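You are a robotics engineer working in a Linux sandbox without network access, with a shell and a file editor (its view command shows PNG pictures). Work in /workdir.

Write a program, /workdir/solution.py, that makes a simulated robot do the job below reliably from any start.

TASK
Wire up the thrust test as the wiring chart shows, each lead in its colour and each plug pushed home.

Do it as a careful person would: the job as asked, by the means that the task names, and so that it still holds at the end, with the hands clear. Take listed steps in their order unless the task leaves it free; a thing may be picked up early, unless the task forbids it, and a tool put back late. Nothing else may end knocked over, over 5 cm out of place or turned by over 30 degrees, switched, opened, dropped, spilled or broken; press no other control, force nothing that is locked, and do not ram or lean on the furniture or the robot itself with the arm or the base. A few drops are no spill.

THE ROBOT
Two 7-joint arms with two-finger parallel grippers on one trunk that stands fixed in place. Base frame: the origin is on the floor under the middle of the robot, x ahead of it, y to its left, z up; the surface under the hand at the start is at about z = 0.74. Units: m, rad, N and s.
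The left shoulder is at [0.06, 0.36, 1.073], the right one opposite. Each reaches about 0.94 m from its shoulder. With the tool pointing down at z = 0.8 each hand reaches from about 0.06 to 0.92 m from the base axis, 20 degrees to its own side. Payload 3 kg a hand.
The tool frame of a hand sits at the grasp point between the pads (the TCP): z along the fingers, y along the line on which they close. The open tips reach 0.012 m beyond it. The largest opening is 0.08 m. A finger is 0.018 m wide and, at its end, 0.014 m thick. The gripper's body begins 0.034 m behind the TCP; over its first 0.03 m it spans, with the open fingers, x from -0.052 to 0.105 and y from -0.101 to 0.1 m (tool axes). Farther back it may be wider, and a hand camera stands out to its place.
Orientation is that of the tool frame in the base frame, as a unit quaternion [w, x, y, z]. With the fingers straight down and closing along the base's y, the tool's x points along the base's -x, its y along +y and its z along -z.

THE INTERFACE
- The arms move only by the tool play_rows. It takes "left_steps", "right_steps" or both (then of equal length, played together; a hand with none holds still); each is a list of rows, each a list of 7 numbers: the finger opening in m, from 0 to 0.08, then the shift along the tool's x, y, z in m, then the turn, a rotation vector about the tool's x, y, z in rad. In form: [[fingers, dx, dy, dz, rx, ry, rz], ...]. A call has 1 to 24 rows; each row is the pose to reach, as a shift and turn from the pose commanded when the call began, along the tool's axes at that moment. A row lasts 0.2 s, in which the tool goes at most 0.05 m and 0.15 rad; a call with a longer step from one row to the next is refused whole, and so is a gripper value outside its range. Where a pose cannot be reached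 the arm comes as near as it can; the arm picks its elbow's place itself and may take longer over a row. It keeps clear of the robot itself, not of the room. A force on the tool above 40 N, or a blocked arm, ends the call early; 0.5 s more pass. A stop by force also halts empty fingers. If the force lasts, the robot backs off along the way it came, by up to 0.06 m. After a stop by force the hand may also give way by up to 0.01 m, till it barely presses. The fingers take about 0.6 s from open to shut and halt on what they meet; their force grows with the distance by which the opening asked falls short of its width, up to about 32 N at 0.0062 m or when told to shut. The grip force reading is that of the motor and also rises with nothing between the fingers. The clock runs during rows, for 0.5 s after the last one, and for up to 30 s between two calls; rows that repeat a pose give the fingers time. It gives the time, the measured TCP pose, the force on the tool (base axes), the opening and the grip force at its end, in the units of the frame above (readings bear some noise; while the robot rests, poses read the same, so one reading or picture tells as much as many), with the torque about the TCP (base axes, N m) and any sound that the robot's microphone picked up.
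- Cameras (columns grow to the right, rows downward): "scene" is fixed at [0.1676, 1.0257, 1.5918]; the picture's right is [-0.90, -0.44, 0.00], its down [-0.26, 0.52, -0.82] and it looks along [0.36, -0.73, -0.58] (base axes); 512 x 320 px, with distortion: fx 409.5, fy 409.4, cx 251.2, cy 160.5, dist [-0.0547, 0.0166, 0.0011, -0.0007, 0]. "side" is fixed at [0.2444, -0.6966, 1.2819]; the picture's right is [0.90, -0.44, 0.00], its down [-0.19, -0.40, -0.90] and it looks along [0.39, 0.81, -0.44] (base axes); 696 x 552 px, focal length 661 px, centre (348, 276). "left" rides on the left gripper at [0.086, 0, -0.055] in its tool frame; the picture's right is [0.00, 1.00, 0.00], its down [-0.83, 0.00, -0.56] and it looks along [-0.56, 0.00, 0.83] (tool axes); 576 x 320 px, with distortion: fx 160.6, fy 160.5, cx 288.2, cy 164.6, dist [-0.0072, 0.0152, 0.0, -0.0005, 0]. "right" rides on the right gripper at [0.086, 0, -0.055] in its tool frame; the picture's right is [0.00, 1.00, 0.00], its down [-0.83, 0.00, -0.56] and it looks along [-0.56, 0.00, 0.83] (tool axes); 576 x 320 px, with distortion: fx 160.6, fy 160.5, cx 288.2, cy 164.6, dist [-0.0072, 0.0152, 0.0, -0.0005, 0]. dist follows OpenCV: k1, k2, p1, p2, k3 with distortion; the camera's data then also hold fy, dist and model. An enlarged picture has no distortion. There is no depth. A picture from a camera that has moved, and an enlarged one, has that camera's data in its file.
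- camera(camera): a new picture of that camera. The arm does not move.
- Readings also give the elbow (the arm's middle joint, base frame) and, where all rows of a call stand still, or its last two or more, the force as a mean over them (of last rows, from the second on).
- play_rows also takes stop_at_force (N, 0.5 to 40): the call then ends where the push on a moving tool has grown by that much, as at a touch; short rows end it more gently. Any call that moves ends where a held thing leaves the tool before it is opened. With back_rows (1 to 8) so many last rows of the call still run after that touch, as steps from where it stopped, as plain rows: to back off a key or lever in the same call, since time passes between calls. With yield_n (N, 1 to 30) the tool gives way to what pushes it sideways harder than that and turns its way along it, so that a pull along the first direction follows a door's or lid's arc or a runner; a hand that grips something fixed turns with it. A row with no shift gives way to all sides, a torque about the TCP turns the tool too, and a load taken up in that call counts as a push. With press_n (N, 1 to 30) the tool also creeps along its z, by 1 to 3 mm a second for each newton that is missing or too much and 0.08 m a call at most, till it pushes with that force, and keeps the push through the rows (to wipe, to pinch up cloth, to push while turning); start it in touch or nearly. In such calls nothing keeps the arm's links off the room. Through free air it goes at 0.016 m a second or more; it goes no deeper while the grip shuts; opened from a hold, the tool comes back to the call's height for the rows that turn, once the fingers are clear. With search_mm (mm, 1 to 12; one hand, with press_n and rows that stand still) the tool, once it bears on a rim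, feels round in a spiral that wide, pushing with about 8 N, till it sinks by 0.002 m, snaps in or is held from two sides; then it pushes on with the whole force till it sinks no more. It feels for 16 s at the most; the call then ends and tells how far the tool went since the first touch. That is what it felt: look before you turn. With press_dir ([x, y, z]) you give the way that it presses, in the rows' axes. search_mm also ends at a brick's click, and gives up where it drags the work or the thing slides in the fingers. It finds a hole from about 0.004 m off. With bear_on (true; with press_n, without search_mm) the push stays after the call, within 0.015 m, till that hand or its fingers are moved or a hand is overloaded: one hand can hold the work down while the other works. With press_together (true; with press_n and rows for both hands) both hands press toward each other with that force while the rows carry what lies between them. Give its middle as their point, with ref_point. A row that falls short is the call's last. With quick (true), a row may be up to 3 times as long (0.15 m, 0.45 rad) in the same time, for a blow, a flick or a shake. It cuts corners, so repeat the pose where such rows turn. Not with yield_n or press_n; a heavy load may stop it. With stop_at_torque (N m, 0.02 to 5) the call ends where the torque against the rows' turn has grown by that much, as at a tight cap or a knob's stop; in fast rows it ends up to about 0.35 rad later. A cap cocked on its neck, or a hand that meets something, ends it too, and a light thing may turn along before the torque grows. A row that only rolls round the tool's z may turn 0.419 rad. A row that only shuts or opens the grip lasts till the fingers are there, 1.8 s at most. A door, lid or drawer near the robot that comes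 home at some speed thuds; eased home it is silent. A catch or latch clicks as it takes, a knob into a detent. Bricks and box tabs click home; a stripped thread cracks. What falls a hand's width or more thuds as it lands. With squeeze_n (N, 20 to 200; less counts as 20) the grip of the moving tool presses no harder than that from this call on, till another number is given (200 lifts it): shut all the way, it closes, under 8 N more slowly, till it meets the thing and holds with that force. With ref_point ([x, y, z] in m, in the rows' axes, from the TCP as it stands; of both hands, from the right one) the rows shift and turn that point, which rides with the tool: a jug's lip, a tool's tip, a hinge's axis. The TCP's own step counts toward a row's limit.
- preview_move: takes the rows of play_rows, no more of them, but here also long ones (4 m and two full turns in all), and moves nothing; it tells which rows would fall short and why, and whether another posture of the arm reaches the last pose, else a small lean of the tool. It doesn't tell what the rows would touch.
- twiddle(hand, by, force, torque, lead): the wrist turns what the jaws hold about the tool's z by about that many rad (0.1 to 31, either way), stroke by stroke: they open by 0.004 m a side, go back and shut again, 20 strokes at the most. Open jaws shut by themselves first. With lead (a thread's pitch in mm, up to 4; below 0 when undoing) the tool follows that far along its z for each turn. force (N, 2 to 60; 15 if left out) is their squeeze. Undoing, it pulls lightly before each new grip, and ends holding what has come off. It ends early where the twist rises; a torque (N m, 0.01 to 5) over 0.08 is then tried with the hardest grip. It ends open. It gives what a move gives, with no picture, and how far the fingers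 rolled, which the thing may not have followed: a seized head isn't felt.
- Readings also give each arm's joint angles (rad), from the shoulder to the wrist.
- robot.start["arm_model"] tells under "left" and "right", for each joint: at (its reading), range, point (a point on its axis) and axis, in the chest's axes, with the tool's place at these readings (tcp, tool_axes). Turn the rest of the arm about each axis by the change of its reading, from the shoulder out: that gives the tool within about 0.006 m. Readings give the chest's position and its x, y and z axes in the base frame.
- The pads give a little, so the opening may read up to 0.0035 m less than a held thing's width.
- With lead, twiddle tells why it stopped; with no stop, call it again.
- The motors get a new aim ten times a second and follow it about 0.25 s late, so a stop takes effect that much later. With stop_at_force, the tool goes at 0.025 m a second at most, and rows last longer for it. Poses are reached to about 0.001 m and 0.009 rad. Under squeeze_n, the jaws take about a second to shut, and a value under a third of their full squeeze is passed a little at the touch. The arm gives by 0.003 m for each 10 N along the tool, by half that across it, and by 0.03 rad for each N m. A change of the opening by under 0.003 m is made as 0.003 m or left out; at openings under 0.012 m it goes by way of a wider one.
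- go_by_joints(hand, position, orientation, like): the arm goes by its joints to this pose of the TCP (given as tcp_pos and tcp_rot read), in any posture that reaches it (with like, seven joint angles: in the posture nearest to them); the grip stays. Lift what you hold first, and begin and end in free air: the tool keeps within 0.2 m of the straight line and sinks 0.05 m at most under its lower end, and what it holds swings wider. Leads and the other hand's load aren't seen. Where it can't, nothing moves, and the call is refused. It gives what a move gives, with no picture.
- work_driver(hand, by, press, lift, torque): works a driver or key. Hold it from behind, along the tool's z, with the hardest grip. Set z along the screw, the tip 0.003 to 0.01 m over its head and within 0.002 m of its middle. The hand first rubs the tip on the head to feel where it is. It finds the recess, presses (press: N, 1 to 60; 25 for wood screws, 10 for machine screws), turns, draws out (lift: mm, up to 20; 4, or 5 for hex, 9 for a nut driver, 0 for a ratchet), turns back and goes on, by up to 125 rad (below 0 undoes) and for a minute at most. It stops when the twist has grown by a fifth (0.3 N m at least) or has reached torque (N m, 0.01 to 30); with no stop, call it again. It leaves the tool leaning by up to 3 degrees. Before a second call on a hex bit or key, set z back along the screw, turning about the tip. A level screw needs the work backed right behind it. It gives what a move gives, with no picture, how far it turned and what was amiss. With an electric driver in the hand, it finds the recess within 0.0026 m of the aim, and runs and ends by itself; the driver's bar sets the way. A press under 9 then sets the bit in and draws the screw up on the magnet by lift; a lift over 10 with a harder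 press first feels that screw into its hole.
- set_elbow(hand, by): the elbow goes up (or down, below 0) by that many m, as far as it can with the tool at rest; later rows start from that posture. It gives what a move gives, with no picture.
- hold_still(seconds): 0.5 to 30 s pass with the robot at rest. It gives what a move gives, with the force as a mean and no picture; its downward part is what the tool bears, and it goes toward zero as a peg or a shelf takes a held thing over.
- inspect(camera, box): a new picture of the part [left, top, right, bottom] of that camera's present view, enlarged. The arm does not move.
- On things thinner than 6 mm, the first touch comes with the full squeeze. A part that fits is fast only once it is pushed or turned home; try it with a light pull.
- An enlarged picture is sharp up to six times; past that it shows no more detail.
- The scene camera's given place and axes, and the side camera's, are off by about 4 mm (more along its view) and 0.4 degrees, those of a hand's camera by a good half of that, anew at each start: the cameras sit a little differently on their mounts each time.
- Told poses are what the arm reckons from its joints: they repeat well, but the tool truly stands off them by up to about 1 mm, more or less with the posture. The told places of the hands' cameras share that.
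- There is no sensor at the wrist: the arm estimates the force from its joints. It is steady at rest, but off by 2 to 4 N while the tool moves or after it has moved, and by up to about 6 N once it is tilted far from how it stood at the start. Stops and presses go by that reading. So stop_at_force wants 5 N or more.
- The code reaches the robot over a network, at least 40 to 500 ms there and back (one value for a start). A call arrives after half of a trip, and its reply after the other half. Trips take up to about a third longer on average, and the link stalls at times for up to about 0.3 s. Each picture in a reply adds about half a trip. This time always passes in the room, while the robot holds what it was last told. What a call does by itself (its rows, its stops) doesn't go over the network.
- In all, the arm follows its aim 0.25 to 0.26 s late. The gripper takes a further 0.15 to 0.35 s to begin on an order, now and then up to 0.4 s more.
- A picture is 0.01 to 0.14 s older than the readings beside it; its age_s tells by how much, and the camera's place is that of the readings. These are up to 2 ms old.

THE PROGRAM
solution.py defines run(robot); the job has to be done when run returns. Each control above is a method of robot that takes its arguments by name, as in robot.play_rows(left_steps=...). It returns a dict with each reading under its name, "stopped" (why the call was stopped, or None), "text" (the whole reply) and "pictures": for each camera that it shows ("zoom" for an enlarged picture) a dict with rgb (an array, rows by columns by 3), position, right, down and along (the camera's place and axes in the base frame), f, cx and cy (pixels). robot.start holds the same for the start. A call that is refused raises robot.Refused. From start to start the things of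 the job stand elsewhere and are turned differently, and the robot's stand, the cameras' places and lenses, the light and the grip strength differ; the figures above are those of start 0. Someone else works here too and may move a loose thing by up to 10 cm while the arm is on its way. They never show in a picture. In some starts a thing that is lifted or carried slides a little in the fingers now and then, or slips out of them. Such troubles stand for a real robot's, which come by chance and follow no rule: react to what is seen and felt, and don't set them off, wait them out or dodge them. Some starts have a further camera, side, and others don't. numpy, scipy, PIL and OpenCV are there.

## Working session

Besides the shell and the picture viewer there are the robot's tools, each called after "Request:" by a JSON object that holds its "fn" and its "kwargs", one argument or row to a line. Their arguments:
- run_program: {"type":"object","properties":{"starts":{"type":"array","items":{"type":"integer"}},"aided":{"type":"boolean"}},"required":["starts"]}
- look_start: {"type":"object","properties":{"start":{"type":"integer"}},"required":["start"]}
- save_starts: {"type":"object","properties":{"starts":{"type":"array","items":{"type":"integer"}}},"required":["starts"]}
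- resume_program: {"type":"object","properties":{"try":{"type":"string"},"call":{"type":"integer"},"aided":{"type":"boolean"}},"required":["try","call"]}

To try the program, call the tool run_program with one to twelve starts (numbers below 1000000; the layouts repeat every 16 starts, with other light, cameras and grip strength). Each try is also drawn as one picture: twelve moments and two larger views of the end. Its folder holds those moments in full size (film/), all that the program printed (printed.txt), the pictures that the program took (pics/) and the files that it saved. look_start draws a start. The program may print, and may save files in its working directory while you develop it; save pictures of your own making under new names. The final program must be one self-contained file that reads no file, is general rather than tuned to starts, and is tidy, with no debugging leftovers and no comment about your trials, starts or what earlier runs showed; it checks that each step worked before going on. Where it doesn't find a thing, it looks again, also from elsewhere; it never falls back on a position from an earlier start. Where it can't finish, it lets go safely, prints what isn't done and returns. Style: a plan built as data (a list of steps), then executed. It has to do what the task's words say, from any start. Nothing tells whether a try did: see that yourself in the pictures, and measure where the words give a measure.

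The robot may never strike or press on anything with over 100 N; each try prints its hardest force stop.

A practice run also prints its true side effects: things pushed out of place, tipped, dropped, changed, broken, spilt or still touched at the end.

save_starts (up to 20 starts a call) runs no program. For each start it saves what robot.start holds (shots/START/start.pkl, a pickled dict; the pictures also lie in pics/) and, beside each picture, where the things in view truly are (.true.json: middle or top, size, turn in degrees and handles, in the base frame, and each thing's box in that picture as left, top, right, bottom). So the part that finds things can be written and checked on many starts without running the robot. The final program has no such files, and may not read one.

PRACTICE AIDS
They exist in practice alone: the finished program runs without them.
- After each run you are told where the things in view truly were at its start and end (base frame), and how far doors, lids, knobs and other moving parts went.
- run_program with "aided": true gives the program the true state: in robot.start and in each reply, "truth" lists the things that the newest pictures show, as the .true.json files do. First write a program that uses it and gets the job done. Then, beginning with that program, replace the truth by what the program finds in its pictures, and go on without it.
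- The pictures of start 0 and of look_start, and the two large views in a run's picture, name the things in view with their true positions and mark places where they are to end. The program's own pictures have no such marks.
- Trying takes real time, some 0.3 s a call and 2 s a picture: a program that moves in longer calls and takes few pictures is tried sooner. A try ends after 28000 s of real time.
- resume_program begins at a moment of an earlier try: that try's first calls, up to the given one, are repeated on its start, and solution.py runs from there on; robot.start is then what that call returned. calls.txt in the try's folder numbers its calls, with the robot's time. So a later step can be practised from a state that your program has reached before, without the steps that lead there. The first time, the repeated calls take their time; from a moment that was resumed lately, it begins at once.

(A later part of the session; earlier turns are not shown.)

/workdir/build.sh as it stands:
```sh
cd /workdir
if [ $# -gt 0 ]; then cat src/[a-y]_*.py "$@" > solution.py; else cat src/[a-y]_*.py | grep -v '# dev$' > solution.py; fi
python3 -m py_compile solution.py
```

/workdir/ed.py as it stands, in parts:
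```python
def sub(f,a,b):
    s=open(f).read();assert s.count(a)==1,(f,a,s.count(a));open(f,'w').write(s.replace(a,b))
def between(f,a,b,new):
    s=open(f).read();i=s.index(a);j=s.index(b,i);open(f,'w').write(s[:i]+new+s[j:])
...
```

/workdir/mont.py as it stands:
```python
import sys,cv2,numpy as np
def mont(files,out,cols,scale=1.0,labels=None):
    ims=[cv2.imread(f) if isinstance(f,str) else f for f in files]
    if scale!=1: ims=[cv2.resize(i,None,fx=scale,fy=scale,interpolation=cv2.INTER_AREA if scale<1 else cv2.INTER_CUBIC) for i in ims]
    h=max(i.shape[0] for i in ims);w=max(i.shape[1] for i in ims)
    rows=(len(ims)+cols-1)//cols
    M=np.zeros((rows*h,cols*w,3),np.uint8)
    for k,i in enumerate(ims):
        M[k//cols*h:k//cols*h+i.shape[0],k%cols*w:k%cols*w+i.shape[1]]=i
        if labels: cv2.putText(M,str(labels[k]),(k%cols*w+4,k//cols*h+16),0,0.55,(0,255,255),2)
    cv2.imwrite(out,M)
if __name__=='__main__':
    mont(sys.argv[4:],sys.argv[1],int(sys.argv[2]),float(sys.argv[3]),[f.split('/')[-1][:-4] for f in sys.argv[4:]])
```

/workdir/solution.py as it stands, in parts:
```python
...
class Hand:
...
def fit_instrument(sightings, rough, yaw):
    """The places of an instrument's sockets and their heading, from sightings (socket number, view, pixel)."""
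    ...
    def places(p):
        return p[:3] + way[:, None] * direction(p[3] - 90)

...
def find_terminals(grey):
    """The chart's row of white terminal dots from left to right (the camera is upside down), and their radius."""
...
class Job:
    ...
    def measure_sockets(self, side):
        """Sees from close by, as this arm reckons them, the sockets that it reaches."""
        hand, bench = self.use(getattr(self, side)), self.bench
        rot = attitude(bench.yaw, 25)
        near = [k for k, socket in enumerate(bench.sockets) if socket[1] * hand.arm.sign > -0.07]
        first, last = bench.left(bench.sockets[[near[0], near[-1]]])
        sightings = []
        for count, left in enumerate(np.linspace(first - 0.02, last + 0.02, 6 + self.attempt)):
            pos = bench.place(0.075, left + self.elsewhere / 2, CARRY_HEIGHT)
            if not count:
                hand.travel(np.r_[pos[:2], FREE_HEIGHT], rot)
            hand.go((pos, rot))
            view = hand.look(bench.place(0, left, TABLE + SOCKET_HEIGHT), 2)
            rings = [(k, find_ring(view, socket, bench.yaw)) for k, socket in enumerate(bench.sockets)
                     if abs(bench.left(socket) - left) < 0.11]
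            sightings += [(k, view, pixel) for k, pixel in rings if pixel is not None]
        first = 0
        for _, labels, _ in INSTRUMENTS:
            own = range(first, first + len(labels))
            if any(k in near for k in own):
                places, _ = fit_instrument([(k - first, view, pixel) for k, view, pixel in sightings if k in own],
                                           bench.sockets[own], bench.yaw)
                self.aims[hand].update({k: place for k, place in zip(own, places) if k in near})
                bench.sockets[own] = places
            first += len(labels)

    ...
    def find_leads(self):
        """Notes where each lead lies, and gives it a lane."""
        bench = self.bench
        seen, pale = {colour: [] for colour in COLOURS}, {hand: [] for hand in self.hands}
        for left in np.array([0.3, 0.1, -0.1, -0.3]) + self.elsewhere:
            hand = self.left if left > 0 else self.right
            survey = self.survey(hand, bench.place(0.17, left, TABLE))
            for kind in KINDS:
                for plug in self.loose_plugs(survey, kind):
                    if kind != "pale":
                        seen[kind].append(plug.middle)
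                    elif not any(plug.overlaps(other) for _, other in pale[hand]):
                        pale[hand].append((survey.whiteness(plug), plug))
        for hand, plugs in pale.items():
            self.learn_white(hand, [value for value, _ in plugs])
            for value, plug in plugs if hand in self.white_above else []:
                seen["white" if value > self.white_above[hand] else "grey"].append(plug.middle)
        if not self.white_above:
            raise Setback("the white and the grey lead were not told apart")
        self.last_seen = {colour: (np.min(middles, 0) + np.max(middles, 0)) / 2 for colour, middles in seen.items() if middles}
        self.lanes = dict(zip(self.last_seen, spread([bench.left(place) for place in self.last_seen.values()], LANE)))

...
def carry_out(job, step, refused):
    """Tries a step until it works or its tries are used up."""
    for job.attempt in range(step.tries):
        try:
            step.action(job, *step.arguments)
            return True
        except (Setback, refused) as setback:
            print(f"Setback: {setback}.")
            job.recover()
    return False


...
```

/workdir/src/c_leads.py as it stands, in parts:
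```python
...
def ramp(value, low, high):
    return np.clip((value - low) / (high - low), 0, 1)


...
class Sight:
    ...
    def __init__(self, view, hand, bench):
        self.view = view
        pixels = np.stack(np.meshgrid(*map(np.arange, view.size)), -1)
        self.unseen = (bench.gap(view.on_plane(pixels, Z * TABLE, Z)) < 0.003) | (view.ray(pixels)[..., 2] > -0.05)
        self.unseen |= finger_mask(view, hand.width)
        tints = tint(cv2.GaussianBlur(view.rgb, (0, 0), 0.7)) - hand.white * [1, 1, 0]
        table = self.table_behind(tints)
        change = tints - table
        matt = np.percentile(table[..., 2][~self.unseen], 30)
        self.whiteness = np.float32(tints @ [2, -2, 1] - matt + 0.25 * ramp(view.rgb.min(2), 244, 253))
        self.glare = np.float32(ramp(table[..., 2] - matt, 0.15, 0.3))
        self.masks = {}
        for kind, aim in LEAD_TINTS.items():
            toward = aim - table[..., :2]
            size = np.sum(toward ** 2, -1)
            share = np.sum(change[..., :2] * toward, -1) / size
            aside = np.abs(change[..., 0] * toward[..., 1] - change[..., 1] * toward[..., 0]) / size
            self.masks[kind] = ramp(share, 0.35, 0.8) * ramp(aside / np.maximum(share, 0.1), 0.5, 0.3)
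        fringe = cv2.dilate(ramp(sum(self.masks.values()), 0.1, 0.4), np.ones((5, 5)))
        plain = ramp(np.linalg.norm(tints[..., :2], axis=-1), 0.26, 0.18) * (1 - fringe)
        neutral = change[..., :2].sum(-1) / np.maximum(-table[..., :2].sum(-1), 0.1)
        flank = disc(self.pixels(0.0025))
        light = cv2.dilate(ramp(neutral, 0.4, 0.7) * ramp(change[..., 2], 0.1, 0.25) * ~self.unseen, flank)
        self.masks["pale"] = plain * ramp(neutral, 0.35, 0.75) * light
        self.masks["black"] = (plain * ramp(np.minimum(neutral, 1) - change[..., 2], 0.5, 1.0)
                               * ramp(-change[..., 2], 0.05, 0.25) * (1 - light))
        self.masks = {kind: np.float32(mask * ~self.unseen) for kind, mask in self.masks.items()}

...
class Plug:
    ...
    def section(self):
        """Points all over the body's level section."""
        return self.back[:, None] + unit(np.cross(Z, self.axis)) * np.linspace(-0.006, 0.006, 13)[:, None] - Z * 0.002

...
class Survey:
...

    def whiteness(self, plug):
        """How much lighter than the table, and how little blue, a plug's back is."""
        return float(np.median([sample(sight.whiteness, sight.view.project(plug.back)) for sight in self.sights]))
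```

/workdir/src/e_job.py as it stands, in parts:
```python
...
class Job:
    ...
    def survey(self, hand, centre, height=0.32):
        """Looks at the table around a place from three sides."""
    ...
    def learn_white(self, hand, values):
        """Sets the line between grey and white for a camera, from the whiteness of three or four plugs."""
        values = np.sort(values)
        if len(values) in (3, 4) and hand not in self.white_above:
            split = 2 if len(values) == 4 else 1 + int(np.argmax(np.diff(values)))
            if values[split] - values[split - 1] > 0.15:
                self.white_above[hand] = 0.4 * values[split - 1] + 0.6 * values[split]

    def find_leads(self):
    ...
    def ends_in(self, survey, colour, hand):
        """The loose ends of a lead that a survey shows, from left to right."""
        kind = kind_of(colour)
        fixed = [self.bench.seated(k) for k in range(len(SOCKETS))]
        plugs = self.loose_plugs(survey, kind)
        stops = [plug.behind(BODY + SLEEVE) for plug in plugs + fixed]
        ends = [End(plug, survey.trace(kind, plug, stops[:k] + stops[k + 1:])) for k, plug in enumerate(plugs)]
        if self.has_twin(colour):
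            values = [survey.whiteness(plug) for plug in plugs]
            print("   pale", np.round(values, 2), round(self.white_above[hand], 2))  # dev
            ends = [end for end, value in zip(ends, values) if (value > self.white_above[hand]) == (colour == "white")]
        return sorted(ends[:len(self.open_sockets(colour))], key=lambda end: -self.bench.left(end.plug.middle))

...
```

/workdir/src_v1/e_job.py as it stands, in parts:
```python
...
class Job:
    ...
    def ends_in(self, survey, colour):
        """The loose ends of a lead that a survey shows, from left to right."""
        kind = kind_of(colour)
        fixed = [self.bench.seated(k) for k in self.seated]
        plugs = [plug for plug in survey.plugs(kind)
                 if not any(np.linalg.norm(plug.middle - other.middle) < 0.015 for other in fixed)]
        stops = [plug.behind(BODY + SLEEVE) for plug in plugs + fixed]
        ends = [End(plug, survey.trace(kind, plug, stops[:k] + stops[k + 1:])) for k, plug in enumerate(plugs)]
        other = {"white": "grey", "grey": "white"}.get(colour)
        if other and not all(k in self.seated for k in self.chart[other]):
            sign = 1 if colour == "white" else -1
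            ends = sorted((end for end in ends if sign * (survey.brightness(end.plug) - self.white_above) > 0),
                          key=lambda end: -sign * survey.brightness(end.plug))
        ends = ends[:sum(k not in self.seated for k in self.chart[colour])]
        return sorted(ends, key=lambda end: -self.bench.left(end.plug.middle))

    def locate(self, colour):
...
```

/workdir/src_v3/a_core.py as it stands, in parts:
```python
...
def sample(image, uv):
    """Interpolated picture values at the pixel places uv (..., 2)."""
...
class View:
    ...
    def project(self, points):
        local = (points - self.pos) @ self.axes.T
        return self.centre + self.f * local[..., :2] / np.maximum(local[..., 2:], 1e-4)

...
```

```bash
cd /workdir && cat src/b_panel.py; cat t35.py; cat replay.py; cat spy.py devrun.py
```

```text
# ---------------------------------------------------------------- the camera's mount

# The seam between a dark pad and its light finger in the tool frame, y counted from the pad's face.
PAD_SEAM = np.array([(0.0094, 0.0092, 0.0071), (0.0094, 0.0092, -0.0068),
                     (0.0094, 0.0078, -0.0068), (-0.0086, 0.0078, -0.0068)])


def peak_offsets(profiles, offsets):
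    """For each row of profiles: the offset of its highest value, between the samples, and that value."""
    best = np.clip(np.argmax(profiles, 1), 1, profiles.shape[1] - 2)
    a, b, c = (profiles[np.arange(len(best)), best + k] for k in (-1, 0, 1))
    between = np.clip((a - c) / np.minimum(2 * (a - 2 * b + c), -1e-9), -1, 1)
    return offsets[best] + between * (offsets[1] - offsets[0]), b


def measure_mount(view, width):
    """How far the camera sits off its told place in the tool frame, from a picture of the open fingers."""
    grey = cv2.GaussianBlur(view.rgb.mean(2), (0, 0), 1.0)
    points, normals = [], []
    for sign in (1, -1):
        seam = (PAD_SEAM + Y * width / 2) * [1, sign, 1] @ view.tool_rot.T + view.tool_pos
        for a, b, shares in zip(seam, seam[1:], (np.linspace(0.1, 0.85, 14), [0.5], np.linspace(0.12, 0.85, 14))):
            du, dv = unit(view.project(b) - view.project(a))
            points += [a + (b - a) * share for share in shares]
            normals += [np.array([dv, -du]) * sign] * len(shares)
    points, normals = np.array(points), np.array(normals)

    def seen(error):
        return view.project(points - (error @ view.tool_rot.T)[..., None, :])

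    grid = np.mgrid[-12:13, -8:9, -10:11].reshape(3, -1).T * 0.001
    uv = seen(grid)
    contrast = np.log((sample(grey, uv + 3 * normals) + 10) / (sample(grey, uv - 3 * normals) + 10))
    error = grid[np.argmax(np.minimum(contrast, 1.0).mean(1))]
    offsets = np.arange(-5, 5.1, 0.5)
    for _ in range(3):
        uv = seen(error)
        profiles = sample(grey, uv[:, None] + offsets[:, None] * normals[:, None])
        edges = uv + peak_offsets(np.gradient(profiles, axis=1), offsets)[0][:, None] * normals
        fit = least_squares(lambda e: np.sum((seen(e) - edges) * normals, 1), error,
                            x_scale=1e-3, loss="soft_l1", f_scale=0.4)
        error = fit.x
    if np.mean(np.abs(fit.fun) < 1.0) < 0.8:
        raise Setback("the fingers' seams were not seen clearly")
    return error


# ---------------------------------------------------------------- the sockets

# Each instrument with its sockets from left to right, and the way from the first socket of all to its first.
INSTRUMENTS = [("supply", ["+", "-"], 0.0), ("controller", ["+", "-", "U", "V", "W", "SIG"], 0.124),
               ("stand", ["U", "V", "W", "LOAD"], 0.412), ("console", ["SIG", "LOAD"], 0.626)]
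SOCKET_PITCH = 0.043
SOCKET_HEIGHT = 0.04
RING_RADIUS = 0.01
SOCKETS = [f"{name} {label}" for name, labels, _ in INSTRUMENTS for label in labels]
SOCKET_WAY = np.array([way + k * SOCKET_PITCH for _, labels, way in INSTRUMENTS for k in range(len(labels))])


def ring_likeness(grey, radius):
    """How well the edges around each pixel follow a circle of that radius."""
    grey = cv2.GaussianBlur(grey, (0, 0), 0.8)
    gx, gy = cv2.Sobel(grey, -1, 1, 0) / 8, cv2.Sobel(grey, -1, 0, 1) / 8
    power = gx * gx + gy * gy + 4
    reach = int(radius * 1.3) + 1
    v, u = np.mgrid[-reach:reach + 1, -reach:reach + 1]
    band = np.exp(-((np.hypot(u, v) - radius) / (0.09 * radius)) ** 2)
    turn = 2 * np.arctan2(v, u)
    return (cv2.filter2D((gx * gx - gy * gy) / power, -1, np.float32(band * np.cos(turn)))
            + cv2.filter2D(2 * gx * gy / power, -1, np.float32(band * np.sin(turn)))) / band.sum()


def find_socket_row(views):
    """The rough places of all sockets and the heading in which a plug goes in, from views of the whole row."""
    xs, top, res, columns = np.arange(0.62, 0.94, 0.004), 0.7, 0.001, 1300
    likeness = np.zeros((len(xs), columns))
    for view in views:
        for k, x in enumerate(xs):
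            rgb, shown = view.rectify(np.array([x, top, TABLE + SOCKET_HEIGHT + 16 * res]),
                                      -Y * res, -Z * res, columns, 33)
            found = ring_likeness(rgb.mean(2), RING_RADIUS / res) * shown.all(0)
            likeness[k] = np.maximum(likeness[k], found[15:18].max(0))
    likeness = ndimage.maximum_filter(likeness, (3, 9))
    way = SOCKET_WAY - SOCKET_WAY.mean()
    best = (0.0,)
    for yaw in np.arange(-12, 12.1, 0.5):
        rows = np.round(way * np.sin(np.radians(yaw)) / 0.004).astype(int)
        cols = np.round(way * np.cos(np.radians(yaw)) / res).astype(int)
        total = sum(ndimage.shift(likeness, (-r, -c), order=0) for r, c in zip(rows, cols))
        total = ndimage.uniform_filter(total, (3, 9)) / len(way)
        k, column = np.unravel_index(np.argmax(total), total.shape)
        best = max(best, (total[k, column], yaw, xs[k], top - column * res))
    if best[0] < 0.36:
        raise Setback("the row of sockets was not found")
    _, yaw, x, y = best
    return np.array([x, y, TABLE + SOCKET_HEIGHT]) + way[:, None] * direction(yaw - 90), yaw


def find_ring(view, near, yaw, within=0.008):
    """The pixel at the middle of the socket ring that lies near a place, or None."""
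    res, across = 0.0004, direction(yaw - 90)
    half = int((RING_RADIUS * 1.4 + within) / res)
    origin = near + (Z - across) * half * res
    rgb, shown = view.rectify(origin, across * res, -Z * res, 2 * half + 1, 2 * half + 1)
    grey = rgb.mean(2)
    edge = half - int(within / res)
    likeness = ring_likeness(grey, 0.96 * RING_RADIUS / res)[edge:-edge, edge:-edge]
    middle = np.array(np.unravel_index(np.argmax(likeness), likeness.shape)[::-1], float) + edge
    angles = np.linspace(0, 2 * np.pi, 72, endpoint=False)
    spokes = np.stack([np.cos(angles), np.sin(angles)], 1)
    radii = RING_RADIUS / res + np.arange(-4, 4.1, 0.25)
    grey = cv2.GaussianBlur(grey, (0, 0), 0.8)
    for _ in range(2):
        uv = middle + spokes[:, None] * radii[:, None]
        rim, strength = peak_offsets(-np.gradient(sample(grey, uv), 0.25, axis=1), radii)
        fit = least_squares(lambda p: p[0] + spokes @ p[1:] - rim, [np.median(rim), 0, 0], loss="cauchy", f_scale=0.3)
        middle += fit.x[1:]
    good = (np.abs(fit.fun) < 0.7) & (strength > 2) & (sample(np.float32(shown), uv[:, -1]) > 0.99)
    if good.mean() < 0.7 or abs(fit.x[0] * res / RING_RADIUS - 1) > 0.1:
        return None
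    return view.project(origin + (middle[0] * across - middle[1] * Z) * res)


def fit_instrument(sightings, rough, yaw):
    """The places of an instrument's sockets and their heading, from sightings (socket number, view, pixel)."""
    way = (np.arange(len(rough)) - (len(rough) - 1) / 2) * SOCKET_PITCH

    def places(p):
        return p[:3] + way[:, None] * direction(p[3] - 90)

    def misfit(p):
        errors = [(view.project(places(p)[k]) - uv) * np.linalg.norm(p[:3] - view.pos) / view.f / 0.0002
                  for k, view, uv in sightings]
        return np.concatenate([*errors, [(p[3] - yaw) / 0.5]])

    if len({k for k, _, _ in sightings}) < 2 or len(sightings) < 3:
        raise Setback("too few sockets were seen")
    fit = least_squares(misfit, [*rough.mean(0), yaw], x_scale=[1e-3, 1e-3, 1e-3, 1], loss="soft_l1")
    if np.median(np.abs(fit.fun)) > 2.5:
        raise Setback("the sockets' pictures do not agree")
    return places(fit.x), fit.x[3]


# ---------------------------------------------------------------- the chart

# Logarithms of red over green and of blue over green, and of the brightness against white paper.
WIRE_TINTS = {"red": (1.45, 0.0, -0.95), "black": (0.0, 0.0, -1.9), "yellow": (0.2, -1.2, -0.35),
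              "green": (-0.95, -0.65, -0.95), "blue": (-0.65, 0.75, -0.85), "white": (0.0, 0.0, -0.05),
              "grey": (0.0, 0.05, -0.5)}
COLOURS = list(WIRE_TINTS)


def tint(rgb):
    log = np.log(np.asarray(rgb) + 8)
    return np.stack([log[..., 0] - log[..., 1], log[..., 2] - log[..., 1], np.log(np.mean(rgb, -1) + 8)], -1)


def find_terminals(grey):
    """The chart's row of white terminal dots from left to right (the camera is upside down), and their radius."""
    least_light = cv2.GaussianBlur(grey, (0, 0), 0.7)
    best = (0.0,)
    for radius in np.arange(3.5, 8.1, 0.5):
        v, u = np.mgrid[:grey.shape[0], :grey.shape[1]]
        pixels = np.stack([u, v], -1).astype(np.float32)

        def around(share, degrees):
            return np.array([sample(least_light, pixels + direction(a)[:2] * radius * share) for a in degrees])

        inside = np.minimum(around(0.65, range(0, 360, 45)).min(0), least_light)
        score = cv2.GaussianBlur(inside - around(1.4, range(-30, 211, 30)).max(0), (0, 0), 0.8)
        v, u = np.nonzero((score == ndimage.maximum_filter(score, 9)) & (score > 12))
        dots, weights = np.stack([u, v], 1).astype(float), score[v, u]
        for a in dots:
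            for b in dots[dots[:, 0] > a[0] + 20 * radius]:
                along = unit(b - a)
                near = np.nonzero(np.abs((dots - a) @ [-along[1], along[0]]) < 2.0)[0]
                near = near[np.argsort(-weights[near])[:len(SOCKETS)]]
                if len(near) == len(SOCKETS) and weights[near].sum() > best[0]:
                    best = (weights[near].sum(), dots[near][np.argsort(-dots[near, 0])], radius)
    if not best[0]:
        raise Setback("the chart's terminals were not found")
    return best[1:]


def read_chart(view):
    """For each colour, the numbers of the two sockets that the chart joins with it."""
    dots, _ = find_terminals(view.rgb.min(2))
    gaps = np.linalg.norm(np.diff(dots, axis=0), axis=1)
    pitch = np.median(gaps)
    between_instruments = np.diff(SOCKET_WAY) > 1.2 * SOCKET_PITCH
    if np.any((gaps > 1.3 * pitch) != between_instruments):
        raise Setback("the chart's terminals do not match the instruments")
    across = unit(dots[0] - dots[-1])
    down = np.array([across[1], -across[0]])
    stems = dots[:, None] + down * pitch * np.linspace(0.8, 1.25, 7)[:, None]
    paper = np.percentile(sample(view.rgb, stems + across * pitch / 2).reshape(-1, 3), 70, axis=0)
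    strips = tint(np.median(sample(view.rgb, stems[:, :, None] + across * np.linspace(-0.8, 0.8, 5)[:, None]), (1, 2)))
    cost = np.linalg.norm((strips - tint(paper))[:, None] - np.repeat(list(WIRE_TINTS.values()), 2, 0), axis=2)
    terminals, wires = linear_sum_assignment(cost)
    chosen = cost[:, wires]
    swapped = chosen + chosen.T - np.diag(chosen)[:, None] - np.diag(chosen)
    if swapped[wires[:, None] // 2 != wires // 2].min() < 0.1:
        raise Setback("the chart's colours were not clear")
    return {colour: tuple(int(t) for t in terminals[wires // 2 == k]) for k, colour in enumerate(COLOURS)}


from t34 import *
def make(c,m,s,cut=2): return med(lambda v:np.mean(T(v['sec'][:,cut:13-cut])@[c,-c,1]+s*ramp(v['sec'][:,cut:13-cut].min(-1),244,253))-m*v['matt'])
def ev(f,verbose=False):
    tw=[];tg=[];gaps=[];sp=[]
    for d,rows in D.items():
        v=np.array([f(r) for r in rows]);w=np.array([r['white'] for r in rows]);first=np.array([r['first'] for r in rows])
        mw,mg=v[w&first].mean(),v[~w&first].mean();t=(v-mg)/(mw-mg)
        tw+=list(t[w]);tg+=list(t[~w]);gaps.append(mw-mg);sp.append(v[w&first].min()-v[~w&first].max())
        if verbose:
            for r,x in zip(rows,t):
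                if (x<0.75 if r['white'] else x>0.42): print('  ',d,r['n'],'white' if r['white'] else 'grey',r['pos'].round(3),round(x,2),'gap',round(mw-mg,2),[v['inside'] for v in r['views']])
    return 'white %s grey %s gap %s split %s'%(np.sort(tw)[[0,1,2,5,10]].round(2),np.sort(tg)[[-10,-5,-3,-2,-1]].round(2),np.sort(gaps)[[0,1,2,13]].round(2),np.sort(sp)[:3].round(2))
for c in(0.5,1,2):
  for m in(0.5,1):
    for s in(0,0.12):
        print(c,m,s,ev(make(c,m,s)))
print(ev(make(1,0.5,0.12),True))
from dev import *
class R:
    start=pickle.load(open('/workdir/shots/0/start.pkl','rb'));Refused=KeyError
def job_at(d,n,plugged):
    log,calls,B,sight=loadrun('runs/'+d)
    L=[l for l in log if 'survey' in l['stack']]
    t=[L[i:i+3] for i in range(0,len(L)-2,3) if L[i+2]['n']<=n][-1]
    v=View(t[1]['pic'],np.zeros(3));c=v.pos-0.32*(Z-0.45*B.inward)
    S=Survey([sight(l) for l in t],c,(0.4,0.48))
    J=Job(R);J.bench=B
    J.chart=dict(red=(0,2),black=(1,3),yellow=(4,8),green=(5,10),blue=(6,9),white=(7,12),grey=(11,13))
    J.plugged={k:HOME for k in plugged};J.aims={h:{k:B.sockets[k] for k in range(14) if B.sockets[k][1]*h.arm.sign>-0.07} for h in J.hands}
    J.white_above={h:0.95 for h in J.hands}
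    return J,S

# ---- development logging
import pickle,time
LIMIT=4500
class Spy:
    def __init__(s,r): s.r=r;s.start=r.start;s.Refused=r.Refused;s.truth=[];s.log=[];s.calls=[];s.tag='';s.last=r.start;s.n=0;s.fh=open('looks.pkl','wb')
    def __getattr__(s,n):
        f=getattr(s.r,n)
        def g(**k):
            if s.last['clock']>LIMIT: raise TimeoutError('dev limit')
            s.n+=1
            o=f(**k)
            if 'clock' in o: s.last=o
            import sys
            fr=sys._getframe(1);st=[]
            while fr and len(st)<8:
                st.append(fr.f_code.co_name);fr=fr.f_back
            if n=='inspect':
                s.truth=o.get('truth',[])
                pickle.dump(dict(n=s.n,tag=s.tag,stack=st,side=k['camera'],pic=o['pictures']['zoom'],truth=s.truth,width=s.last.get(k['camera']+'_grip_width')),s.fh);s.fh.flush()
            else: s.calls.append(dict(n=s.n,name=n,stack=st,args=k,reply={a:b for a,b in o.items() if a not in('pictures','truth')}))
            return o
        return g
real_run=run
def run(robot):
    spy=Spy(robot);J=[]
    init=Job.__init__
    def init2(s,r): init(s,r);J.append(s)
    Job.__init__=init2
    import builtins
    p=builtins.print;lines=[]
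    builtins.print=lambda *a,**k:lines.append('[%d %.0fs] '%(spy.n,spy.last['clock'])+' '.join(map(str,a)))
    try: real_run(spy)
    except TimeoutError: print('dev limit reached')
    finally:
        builtins.print=p
        open('notes.txt','w').write('\n'.join(lines)+'\n')
        p(len(lines),'lines;',sum('Setback' in l for l in lines),'retries;',lines[-1] if lines else '')
        pickle.dump((spy.log,spy.calls,J[0].bench.__dict__ if J[0].bench else None),open('log.pkl','wb'))
```

```bash
cd /workdir && cat t33.py t34.py ed.py dev.py; ls runs; python3 t35.py | tail -30
```

```text
# collects pale plug features from all logged surveys
from dev import *
import os
KINDS_ALL=KINDS
out=pickle.load(open('pale.pkl','rb')) if os.path.exists('pale.pkl') else {}
orig=Survey.find_plugs
Survey.find_plugs=lambda s,k: orig(s,k) if k=='pale' else []
for d in sys.argv[1:]:
    if d in out or not os.path.exists(d+'/log.pkl'): continue
    log,calls,B,sight=loadrun(d)
    L=[l for l in log if 'survey' in l['stack']]
    T=[L[i:i+3] for i in range(0,len(L)-2,3)]
    rows=[]
    for k,t in enumerate(T[:26]):
        if t[1]['side']!='right': continue
        v=View(t[1]['pic'],np.zeros(3));c=v.pos-0.32*(Z-0.45*B.inward)
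        ss=[sight(l) for l in t];S=Survey(ss,c,(0.4,0.48))
        TP=[p for l in t for p in trueplugs(l['truth']) if p[0]=='white']
        P=[p for p in S.plugs['pale'] if np.linalg.norm(B.sockets-p.shoulder,axis=1).min()>PIN and abs(B.left(p.middle))<0.54]
        for p in P:
            white=any(np.linalg.norm(q[1]-p.middle)<0.008 for q in TP)
            cable=S.trace('pale',p,[q.behind(BODY+SLEEVE) for q in P if q is not p])[:30]
            r=dict(k=k,n=t[1]['n'],first='find_leads' in t[1]['stack'],white=white,pos=p.middle,w=S.whiteness(p),views=[])
            for s in ss:
                pr=s.view.project;tints=tint(cv2.GaussianBlur(s.view.rgb,(0,0),0.7))
                matt=float(np.median(tints[...,2]+tints[...,:2]@[2,-2]+0.25*ramp(s.view.rgb.min(2),244,253)-s.whiteness))
                side=unit(np.cross(Z,p.axis))
                ring=np.concatenate([p.middle+side*a+p.axis*b-Z*0.006 for a in(-0.022,-0.016,0.016,0.022) for b in(-0.01,0,0.01)]).reshape(-1,3)
                cab=sample(cv2.dilate(np.float32(tints[...,2]),np.ones((3,3))),pr(cable))
                r['views'].append(dict(sec=sample(s.view.rgb,pr(p.section)),back=sample(s.view.rgb,pr(p.back)),matt=matt,ring=sample(s.view.rgb,pr(ring)),cab=cab,
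                    table=np.percentile(tints[...,2][~s.unseen],[10,30,50]),inside=bool(s.view.contains(pr(p.middle),5))))
            rows.append(r)
    out[d]=rows;pickle.dump(out,open('pale.pkl','wb'));print(d,len(rows),flush=True)
from dev import *
D=pickle.load(open('pale.pkl','rb'))
def med(f): return lambda r:float(np.median([f(v) for v in r['views']]))
T=lambda x:tint(x)
F={'now':lambda r:r['w'],
 'lum':med(lambda v:np.median(T(v['back'])[:,2])-v['matt']),
 'lumraw':med(lambda v:np.median(T(v['back'])[:,2])),
 'chroma':med(lambda v:np.median(T(v['back'])@[1,-1,0])),
 'sec':med(lambda v:np.mean(T(v['sec'][:,2:-2])[...,2])-v['matt']),
 'sec+c':med(lambda v:np.mean(T(v['sec'][:,2:-2])@[2,-2,1])-v['matt']),
 'sec+c4':med(lambda v:np.mean(T(v['sec'][:,2:-2])@[4,-4,1])-v['matt']),
 'sec+c+s':med(lambda v:np.mean(T(v['sec'][:,2:-2])@[2,-2,1]+0.25*ramp(v['sec'][:,2:-2].min(-1),244,253))-v['matt']),
 'secraw+c':med(lambda v:np.mean(T(v['sec'][:,2:-2])@[2,-2,1])),
 'sec+c.5m':med(lambda v:np.mean(T(v['sec'][:,2:-2])@[2,-2,1])-0.5*v['matt']),
 'back+c':med(lambda v:np.median(T(v['back'])@[2,-2,1])-v['matt']),
 'back+c4':med(lambda v:np.median(T(v['back'])@[4,-4,1])-v['matt']),
 'cab':med(lambda v:np.median(v['cab'])-v['matt']),
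 'ring':med(lambda v:np.mean(T(v['sec'][:,2:-2])@[2,-2,1])-np.median(T(v['ring'])[:,2])),
}
if __name__=='__main__':
  for name,f in F.items():
    tw=[];tg=[];gaps=[]
    for d,rows in D.items():
        v=np.array([f(r) for r in rows]);w=np.array([r['white'] for r in rows]);first=np.array([r['first'] for r in rows])
        mw,mg=v[w&first].mean(),v[~w&first].mean();t=(v-mg)/(mw-mg)
        tw+=list(t[w]);tg+=list(t[~w]);gaps.append(mw-mg)
    print('%-9s white'%name,np.percentile(tw,[0,0.5,2,10]).round(2),'grey',np.percentile(tg,[90,98,99.5,100]).round(2),'gap',np.percentile(gaps,[0,10,50]).round(2),len(tw),len(tg))
def sub(f,a,b):
    s=open(f).read();assert s.count(a)==1,(f,a,s.count(a));open(f,'w').write(s.replace(a,b))
def between(f,a,b,new):
    s=open(f).read();i=s.index(a);j=s.index(b,i);open(f,'w').write(s[:i]+new+s[j:])
A,B,C,D,E=['src/'+n+'.py' for n in('a_core','b_panel','c_leads','d_bench','e_job')]
import glob,pickle,json,sys,time
exec(''.join(open(f).read() for f in sorted(glob.glob('/workdir/src/[a-y]_*.py'))))
from mont import mont
np.set_printoptions(precision=4,suppress=True,linewidth=200)
def show(ims,cols,scale=1,labels=None,out='/workdir/v/a.png'): mont([np.ascontiguousarray(np.clip(i,0,255).astype(np.uint8)[...,::-1]) for i in ims],out,cols,scale,labels)
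def loadview(png,err=np.zeros(3)):
    p=json.load(open(png[:-4]+'.json'));p['rgb']=cv2.imread(png)[...,::-1].copy();return View(p,err)
from types import SimpleNamespace as NS
DRAW=dict(red=(255,40,40),yellow=(255,230,0),green=(0,220,0),blue=(60,90,255),black=(150,60,200),pale=(255,255,255))
def loadrun(d):
    log,calls,extra=pickle.load(open(d+'/log.pkl','rb'));hands={}
    for l in log:
        if l['side'] not in hands and (l['tag']=='finger' or 'calibrate' in l['stack']):
            e=measure_mount(View(l['pic'],np.zeros(3)),l['width']);hands[l['side']]=(e,finger_white(View(l['pic'],e),l['width']))
    B=Bench(np.array(extra['sockets']),extra['yaw'])
    def sight(l):
        e,w=hands[l['side']];return Sight(View(l['pic'],e),NS(width=l['width'],white=w),B)
    return log,calls,B,sight
def mapimg(S,k=1.5):
    im=sum(S.maps[c][...,None]*np.array(DRAW[c]) for c in KINDS)+(~S.seen)[...,None]*40
    return cv2.resize(np.clip(im,0,255).astype(np.uint8),None,fx=k,fy=k)
def drawlead(im,S,plugs,traces,k=1.5):
    q=lambda p:tuple(int(v) for v in (S.cells(p)+0.5)*k)
    for p in plugs: cv2.arrowedLine(im,q(p.behind(BODY)),q(p.behind(-PIN)),(0,255,255),1,tipLength=0.2)
    for t in traces:
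        for p in t[::2]: cv2.circle(im,q(p),1 if p[2]<0.748 else 2,(0,0,0) if p[2]<0.748 else (255,128,0),-1)
def trueplugs(truth):
    return [(t['name'].split()[0],np.array(t['centre'])-direction(t['yaw']+90,90-t['tilt'])*(0.004 if t['size'][2]>0.054 else 0.002),t['yaw']+90,t['tilt']) for t in truth if t['name'].endswith('plug')]
002_start0
003_start0
004_start0
005_start0
005_start16
006_start0
007_start1
007_start100
007_start105
007_start21
007_start42
007_start63
008_start0
008_start3
009_start21
009_start42
009_start63
010_start3
011_start21
011_start3
012_start21
012_start3
012_start42
012_start63
013_start0
013_start1
013_start2
013_start4
013_start6
013_start7
013_start8
013_start9
014_start2
014_start7
015_start10
015_start11
015_start12
015_start13
015_start14
015_start15
015_start18
015_start20
015_start23
015_start24
015_start3
015_start5
016_start19
016_start22
016_start24
016_start25
016_start26
016_start27
016_start28
016_start29
2 1 0 white [0.44 0.53 0.59 0.67 0.78] grey [0.38 0.46 0.52 0.54 1.16] gap [0.11 0.22 0.23 0.35] split [0.05 0.12 0.14]
2 1 0.12 white [0.63 0.66 0.66 0.73 0.78] grey [0.38 0.46 0.58 0.72 1.16] gap [0.2  0.25 0.26 0.38] split [0.1  0.15 0.16]
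   runs/013_start4 73 white [ 0.74  -0.133  0.747] 0.69 gap 0.33 [True, True, True]
   runs/013_start4 213 white [ 0.665 -0.101  0.75 ] 0.74 gap 0.33 [True, True, True]
   runs/013_start4 262 white [ 0.641 -0.119  0.748] 0.66 gap 0.33 [True, True, True]
   runs/013_start8 73 white [ 0.658 -0.055  0.747] 0.65 gap 0.33 [True, True, True]
   runs/013_start8 73 white [ 0.653 -0.107  0.746] 0.6 gap 0.33 [True, True, True]
   runs/013_start8 79 white [ 0.658 -0.055  0.747] 0.66 gap 0.33 [True, True, True]
   runs/013_start8 79 white [ 0.653 -0.106  0.747] 0.69 gap 0.33 [True, True, True]
   runs/013_start8 115 white [ 0.579 -0.068  0.747] 0.64 gap 0.33 [True, True, True]
   runs/013_start8 115 white [ 0.573 -0.122  0.747] 0.72 gap 0.33 [True, True, True]
   runs/013_start8 216 white [ 0.573 -0.123  0.747] 0.58 gap 0.33 [True, True, True]
   runs/013_start8 235 white [ 0.579 -0.069  0.747] 0.73 gap 0.33 [True, True, True]
   runs/013_start9 219 white [ 0.585 -0.066  0.747] 0.71 gap 0.25 [True, True, True]
   runs/015_start10 67 white [ 0.64  -0.039  0.743] 0.7 gap 0.27 [True, True, True]
   runs/015_start10 88 white [ 0.627 -0.059  0.747] 0.71 gap 0.27 [True, True, True]
   runs/015_start10 88 white [ 0.639 -0.041  0.745] 0.69 gap 0.27 [True, True, True]
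   runs/015_start10 312 white [ 0.661 -0.243  0.75 ] 0.59 gap 0.27 [True, True, True]
   runs/015_start10 372 white [ 0.566 -0.071  0.748] 0.73 gap 0.27 [True, True, True]
   runs/015_start18 99 white [ 0.741 -0.021  0.749] 0.68 gap 0.2 [True, True, True]
   runs/015_start20 73 white [ 0.738 -0.133  0.749] 0.74 gap 0.32 [True, True, True]
   runs/015_start5 88 grey [ 0.629 -0.266  0.747] 0.45 gap 0.42 [True, True, True]
   runs/015_start5 103 grey [ 0.629 -0.267  0.746] 0.44 gap 0.42 [True, True, True]
   runs/015_start5 118 grey [ 0.627 -0.186  0.747] 0.45 gap 0.42 [True, True, True]
   runs/016_start26 61 grey [ 0.645 -0.046  0.746] 0.45 gap 0.2 [True, True, True]
   runs/016_start26 103 grey [ 0.616 -0.058  0.747] 1.17 gap 0.2 [True, True, True]
   runs/016_start26 113 grey [ 0.645 -0.046  0.745] 0.53 gap 0.2 [True, True, True]
   runs/016_start28 88 white [ 0.697 -0.047  0.746] 0.71 gap 0.27 [True, True, True]
   runs/016_start29 334 white [ 0.68  -0.149  0.75 ] 0.73 gap 0.37 [True, True, True]
white [0.58 0.59 0.6  0.66 0.69] grey [0.38 0.45 0.45 0.53 1.17] gap [0.2  0.2  0.2  0.32] split [0.11 0.15 0.15]
```

```bash
cd /workdir && cp -r src src_v4 && cat > /tmp/e1.py <<'EOF'
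from ed import *
sub(C,"self.whiteness = np.float32(tints @ [2, -2, 1] - matt + 0.25 * ramp(view.rgb.min(2), 244, 253))",
      "self.whiteness = np.float32(tints @ [1, -1, 1] - 0.5 * matt + 0.12 * ramp(view.rgb.min(2), 244, 253))")
between(C,"    def whiteness(self, plug):","\n\n",'''    def whiteness(self, plug):
        """How light against the table, and how little blue, a plug's body is."""
        return float(np.median([sample(sight.whiteness, sight.view.project(plug.section[:, 2:-2])).mean()
                                for sight in self.sights]))''')
sub(E,'''            if values[split] - values[split - 1] > 0.15:
                self.white_above[hand] = 0.4 * values[split - 1] + 0.6 * values[split]
''','''            grey, white = values[:split], values[split:]
            if white[0] - grey[-1] > 0.07 and white.mean() - grey.mean() > 0.12:
                self.white_above[hand] = (white.mean() + grey.mean()) / 2
''')
between(E,"            values = [survey.whiteness(plug) for plug in plugs]","        return sorted(ends[:len",'''            sign = 1 if colour == "white" else -1
            margins = [sign * (survey.whiteness(plug) - self.white_above[hand]) for plug in plugs]
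            print("   pale", np.round(margins, 2), round(self.white_above[hand], 2))  # dev
            ends = ([end for end, margin in zip(ends, margins) if margin > 0.04]
                    + [end for end, margin in zip(ends, margins) if 0 < margin <= 0.04])
''')
EOF
PYTHONPATH=. python3 /tmp/e1.py; tail -8 src/c_leads.py | cat -A | cut -c1-140; grep -h "pale" runs/016_*/notes.txt | head -40
```

```text
        return np.c_[best[1], ndimage.median_filter(self.read(self.heights[kind], best[1], TABLE), 5, mode="nearest")]$
$
    def whiteness(self, plug):$
        """How light against the table, and how little blue, a plug's body is."""$
        return float(np.median([sample(sight.whiteness, sight.view.project(plug.section[:, 2:-2])).mean()$
                                for sight in self.sights]))$
$
$
[69 85s]    pale left [1.32 1.32]
[69 85s]    pale right [0.6  1.06 1.05 0.67]
[75 93s]    pale [1.02 0.65 0.56] 0.89
[105 151s]    pale [1.06 1.04 0.69] 0.89
[182 295s]    pale [0.67 1.05 0.67] 0.89
[205 336s]    seat pale out 0.0 share 0.00 [0.0, 0.0, 0.0, 0.0, 0.0]
[209 339s]    seat pale out 0.0 share 0.00 [0.0, 0.0, 0.0, 0.0, 0.0]
[213 343s]    seat pale out 0.0 share 0.00 [0.0, 0.0, 0.0, 0.0, 0.0]
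[217 346s]    seat pale out 0.0 share 0.00 [0.0, 0.0, 0.0, 0.0, 0.0]
[221 349s]    seat pale out 0.0 share 0.00 [0.0, 0.0, 0.0, 0.0, 0.0]
[240 379s]    pale [1.03 1.05 0.65] 0.89
[259 412s]    pale [1.03 0.65 1.05] 0.89
[357 634s]    seat pale out 7.1 share 0.84 [0.22, 0.84, 0.81, 0.59, 0.22]
[371 659s]    seat pale out 1.9 share 0.50 [0.5, 0.5, 0.22, 0.22, 0.16]
[910 1724s]    seat pale out 0.3 share 0.59 [0.56, 0.59, 0.19, 0.16, 0.06]
[927 1743s]    seat pale out -1.1 share 0.31 [0.31, 0.28, 0.22, 0.12, 0.12]
[931 1746s]    seat pale out -0.7 share 0.88 [0.88, 0.34, 0.19, 0.16, 0.19]
[935 1749s]    seat pale out 2.0 share 0.62 [0.62, 0.62, 0.41, 0.09, 0.06]
[939 1753s]    seat pale out 1.7 share 0.44 [0.44, 0.44, 0.28, 0.12, 0.06]
[69 81s]    pale left [0.9  0.89]
[69 81s]    pale right [0.89 0.87 0.61 0.59]
[75 89s]    pale [0.6  0.52] 0.77
[105 141s]    pale [1.05 0.6  1.05] 0.77
[182 283s]    pale [0.6  1.05 0.61] 0.77
[207 327s]    pale [0.86 0.58] 0.77
[227 359s]    pale [0.58 0.98] 0.77
[320 535s]    seat pale out 3.4 share 0.62 [0.62, 0.59, 0.5, 0.22, 0.12]
[333 556s]    seat pale out 0.5 share 0.59 [0.56, 0.59, 0.19, 0.31, 0.06]
[772 1338s]    seat pale out 0.5 share 0.78 [0.78, 0.75, 0.09, 0.09, 0.06]
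[789 1355s]    seat pale out -0.3 share 0.66 [0.66, 0.59, 0.28, 0.16, 0.12]
[793 1358s]    seat pale out 0.3 share 0.59 [0.56, 0.59, 0.31, 0.31, 0.12]
[797 1361s]    seat pale out -0.0 share 0.62 [0.62, 0.53, 0.25, 0.16, 0.03]
[886 1478s]    seat pale out 0.6 share 0.78 [0.78, 0.69, 0.25, 0.16, 0.06]
[903 1494s]    seat pale out -0.0 share 0.78 [0.78, 0.69, 0.31, 0.06, 0.06]
[907 1497s]    seat pale out 0.4 share 0.53 [0.5, 0.53, 0.31, 0.22, 0.12]
[911 1499s]    seat pale out -0.1 share 0.62 [0.62, 0.56, 0.19, 0.16, 0.06]
[1049 1706s]    seat pale out 0.3 share 0.75 [0.75, 0.62, 0.22, 0.12, 0.06]
[1066 1722s]    seat pale out -0.4 share 0.62 [0.62, 0.56, 0.22, 0.09, 0.09]
[1070 1724s]    seat pale out 0.3 share 0.56 [0.56, 0.44, 0.12, 0.22, 0.09]
[1074 1727s]    seat pale out -0.1 share 0.69 [0.69, 0.56, 0.22, 0.25, 0.16]
```

```bash
cd /workdir && cat > /tmp/e2.py <<'EOF'
from ed import *
sub(E,'''            hand = self.left if left > 0 else self.right
''','''            hand = self.left if left > (0.0, 0.2, -0.2)[self.attempt % 3] else self.right
''')
sub(E,"except (Setback, refused) as setback:","except (Setback, ValueError, refused) as setback:")
sub(B,"    return places(fit.x), fit.x[3]","    return places(fit.x)")
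sub(B,'''"""The places of an instrument's sockets and their heading, from sightings''','''"""The places of an instrument's sockets, from sightings''')
sub(E,'''                places, _ = fit_instrument([(k - first, view, pixel) for k, view, pixel in sightings if k in own],
                                           bench.sockets[own], bench.yaw)''','''                places = fit_instrument([(k - first, view, pixel) for k, view, pixel in sightings if k in own],
                                        bench.sockets[own], bench.yaw)''')
sub(B,"    best = (weights[near].sum(), dots[near][np.argsort(-dots[near, 0])], radius)","    best = (weights[near].sum(), dots[near][np.argsort(-dots[near, 0])])")
sub(B,"    return best[1:]\n","    return best[1]\n")
sub(B,"(the camera is upside down), and their radius.","(the camera is upside down).")
sub(B,"dots, _ = find_terminals(","dots = find_terminals(")
EOF
PYTHONPATH=. python3 /tmp/e2.py; bash build.sh; awk 'length>120 {print FILENAME":"FNR": "$0}' src/*.py | grep -v '# dev$'; python3 -m pyflakes solution.py 2>&1 | head
```

```text
src/c_leads.py:33:     backs = np.array([(0.0094, sign * (width / 2 + 0.0116), z) for sign in (1, -1) for z in np.linspace(-0.005, 0.005, 9)])
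src/c_leads.py:41:         for levels in ([(0.008, 0.0095, 0.0145), (-0.007, 0.0095, 0.0145)], [(-0.007, 0.0095, 0.0145), (-0.034, 0.012, 0.03)]):
src/c_leads.py:87:         nearest = ndimage.distance_transform_edt(self.unseen[::step, ::step], return_distances=False, return_indices=True)
src/c_leads.py:143:     zones = [(along > back) & (along < front) & (aside >= inner) & (aside < outer) for _, back, front, inner, outer in parts]
src/c_leads.py:184:     rim = (BODY_RADIUS - 0.0002) * (view.axes[0] * np.cos(angles) + np.cross(axis, view.axes[0])[..., None, :] * np.sin(angles))
src/c_leads.py:214:             return np.concatenate([np.sum((outline(view, *model(p))[0] - found) * normals, 1) * weight / max(0.4, 0.0002 * scale)
src/c_leads.py:295:             self.tall[kind] = np.float32((cv2.dilate(thick, disc(1)) > 0) | (self.heights[kind] > self.LEVELS[0] + 0.001))
src/c_leads.py:299:             cv2.polylines(self.pins, [np.int32(np.round(self.cells([plug.shoulder, plug.behind(0.002 - PIN)])))], False, 1, 2)
src/c_leads.py:308:         return np.array([cv2.warpPerspective(image, self.homography(sight.view, z), self.shape[::-1], borderValue=outside,
src/c_leads.py:342:             candidates += [(row.max(), yaws[row.argmax()], *(self.origin + np.array(cell) * self.RES), self.LEVELS[level])
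src/c_leads.py:352:                 if share > 0.3 and fill > 0.6 and share + fill > 1.1 and not any(plug.overlaps(other) for other in found):
src/c_leads.py:374:             _, first = np.unique(np.c_[np.round(points[order] / 0.002), np.round(new_yaws[order] / 15)], axis=0, return_index=True)
src/c_leads.py:380:             if totals[0] < best[0] - 3 or count > 30 and any(np.linalg.norm(paths[0, -1] - end[:2]) < 0.005 for end in ends):
src/d_bench.py:5:     profiles = [([(-0.025, -0.034), (0.025, -0.034), (-0.031, -0.046), (0.031, -0.046), (-0.031, -0.1), (0.031, -0.1)], 0.101),
src/e_job.py:75:         offsets = along[..., None] * direction(self.forward + self.skew) + aside[..., None] * direction(self.forward + self.skew + 90)
src/e_job.py:76:         points, ahead, off = self.point + offsets, offsets @ direction(self.forward), np.abs(offsets @ direction(self.forward + 90))
src/e_job.py:81:         taken = [(survey.read(survey.maps[other], points) > 0.45) * np.maximum(survey.read(survey.tall[other], points), flat)
src/e_job.py:180:         hand.travel(np.array([0.55, 0.25 * hand.arm.sign + 3 * self.elsewhere, 1.0]), attitude(0, -10 + 5 * self.attempt))
src/e_job.py:255:         self.last_seen = {colour: (np.min(middles, 0) + np.max(middles, 0)) / 2 for colour, middles in seen.items() if middles}
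src/e_job.py:269:         return any(other != colour and kind_of(other) == kind_of(colour) and self.open_sockets(other) for other in COLOURS)
src/e_job.py:301:             hand = next(hand for hand in self.hands_for(centre) if hand in self.white_above or not self.has_twin(colour))
src/e_job.py:428:         free = survey.read(clearance, np.array([plug.behind(length) for length in (0.0, GRIP_BEHIND, BODY)]), 0.03).min()
src/e_job.py:432:         return cost + 10 * max(0.0, abs(self.bench.left(plug.middle)) - 0.42) + 0.002 * abs(wrap(heading(plug.axis) - self.bench.yaw))
src/e_job.py:439:         now, then = (np.linalg.norm(hold.point + direction(hold.forward) * min(along, 0.0) - anchor.behind(BODY + SLEEVE))
src/e_job.py:453:                     yield cost + 6 * abs(grip.behind - GRIP_BEHIND), grip.moved(plug.behind(grip.behind), turn + more), plug
src/e_job.py:480:                 for cost, target, plug in self.moves_by_plug(grip, socket) if grip.on_plug else self.moves_by_cable(grip, end):
src/e_job.py:484:                     moves.append((risk + cost + places[place] + 30 * self.strain(colour, grip, target), grip, target, plug))
src/e_job.py:502:         left = self.bench.left(0.6 * self.bench.sockets[socket] + 0.4 * self.bench.sockets[list(self.chart[colour])].mean(0))
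src/e_job.py:528:         """Puts the held plug's pin into its socket. Gives the hand's pose with the plug home, or None if the pin missed."""
src/e_job.py:574:             return [(ends[0], min(sockets, key=lambda k: np.linalg.norm(self.bench.sockets[k] - ends[0].plug.shoulder)))]
src/e_job.py:598:             grips = [Grip.of_plug(hand, end.plug, turn, lean, GRIP_BEHIND) for turn, lean in ((0, LEAN), (-12, LEAN), (12, LEAN), (0, LEAST_LEAN))
src/e_job.py:673:                 hand.go((np.r_[hand.pos[:2], max(hand.pos[2], TABLE + 0.07)], None), (np.r_[pos[:2], TABLE + 0.07], self.held.rot), stop_at_force=8)
src/e_job.py:701: WIRING = [*[Step(Job.wire, (colour,), tries=6) for colour in ("grey", "white", "yellow", "blue", "black", "red", "green")],
python3.13: No module named pyflakes
```

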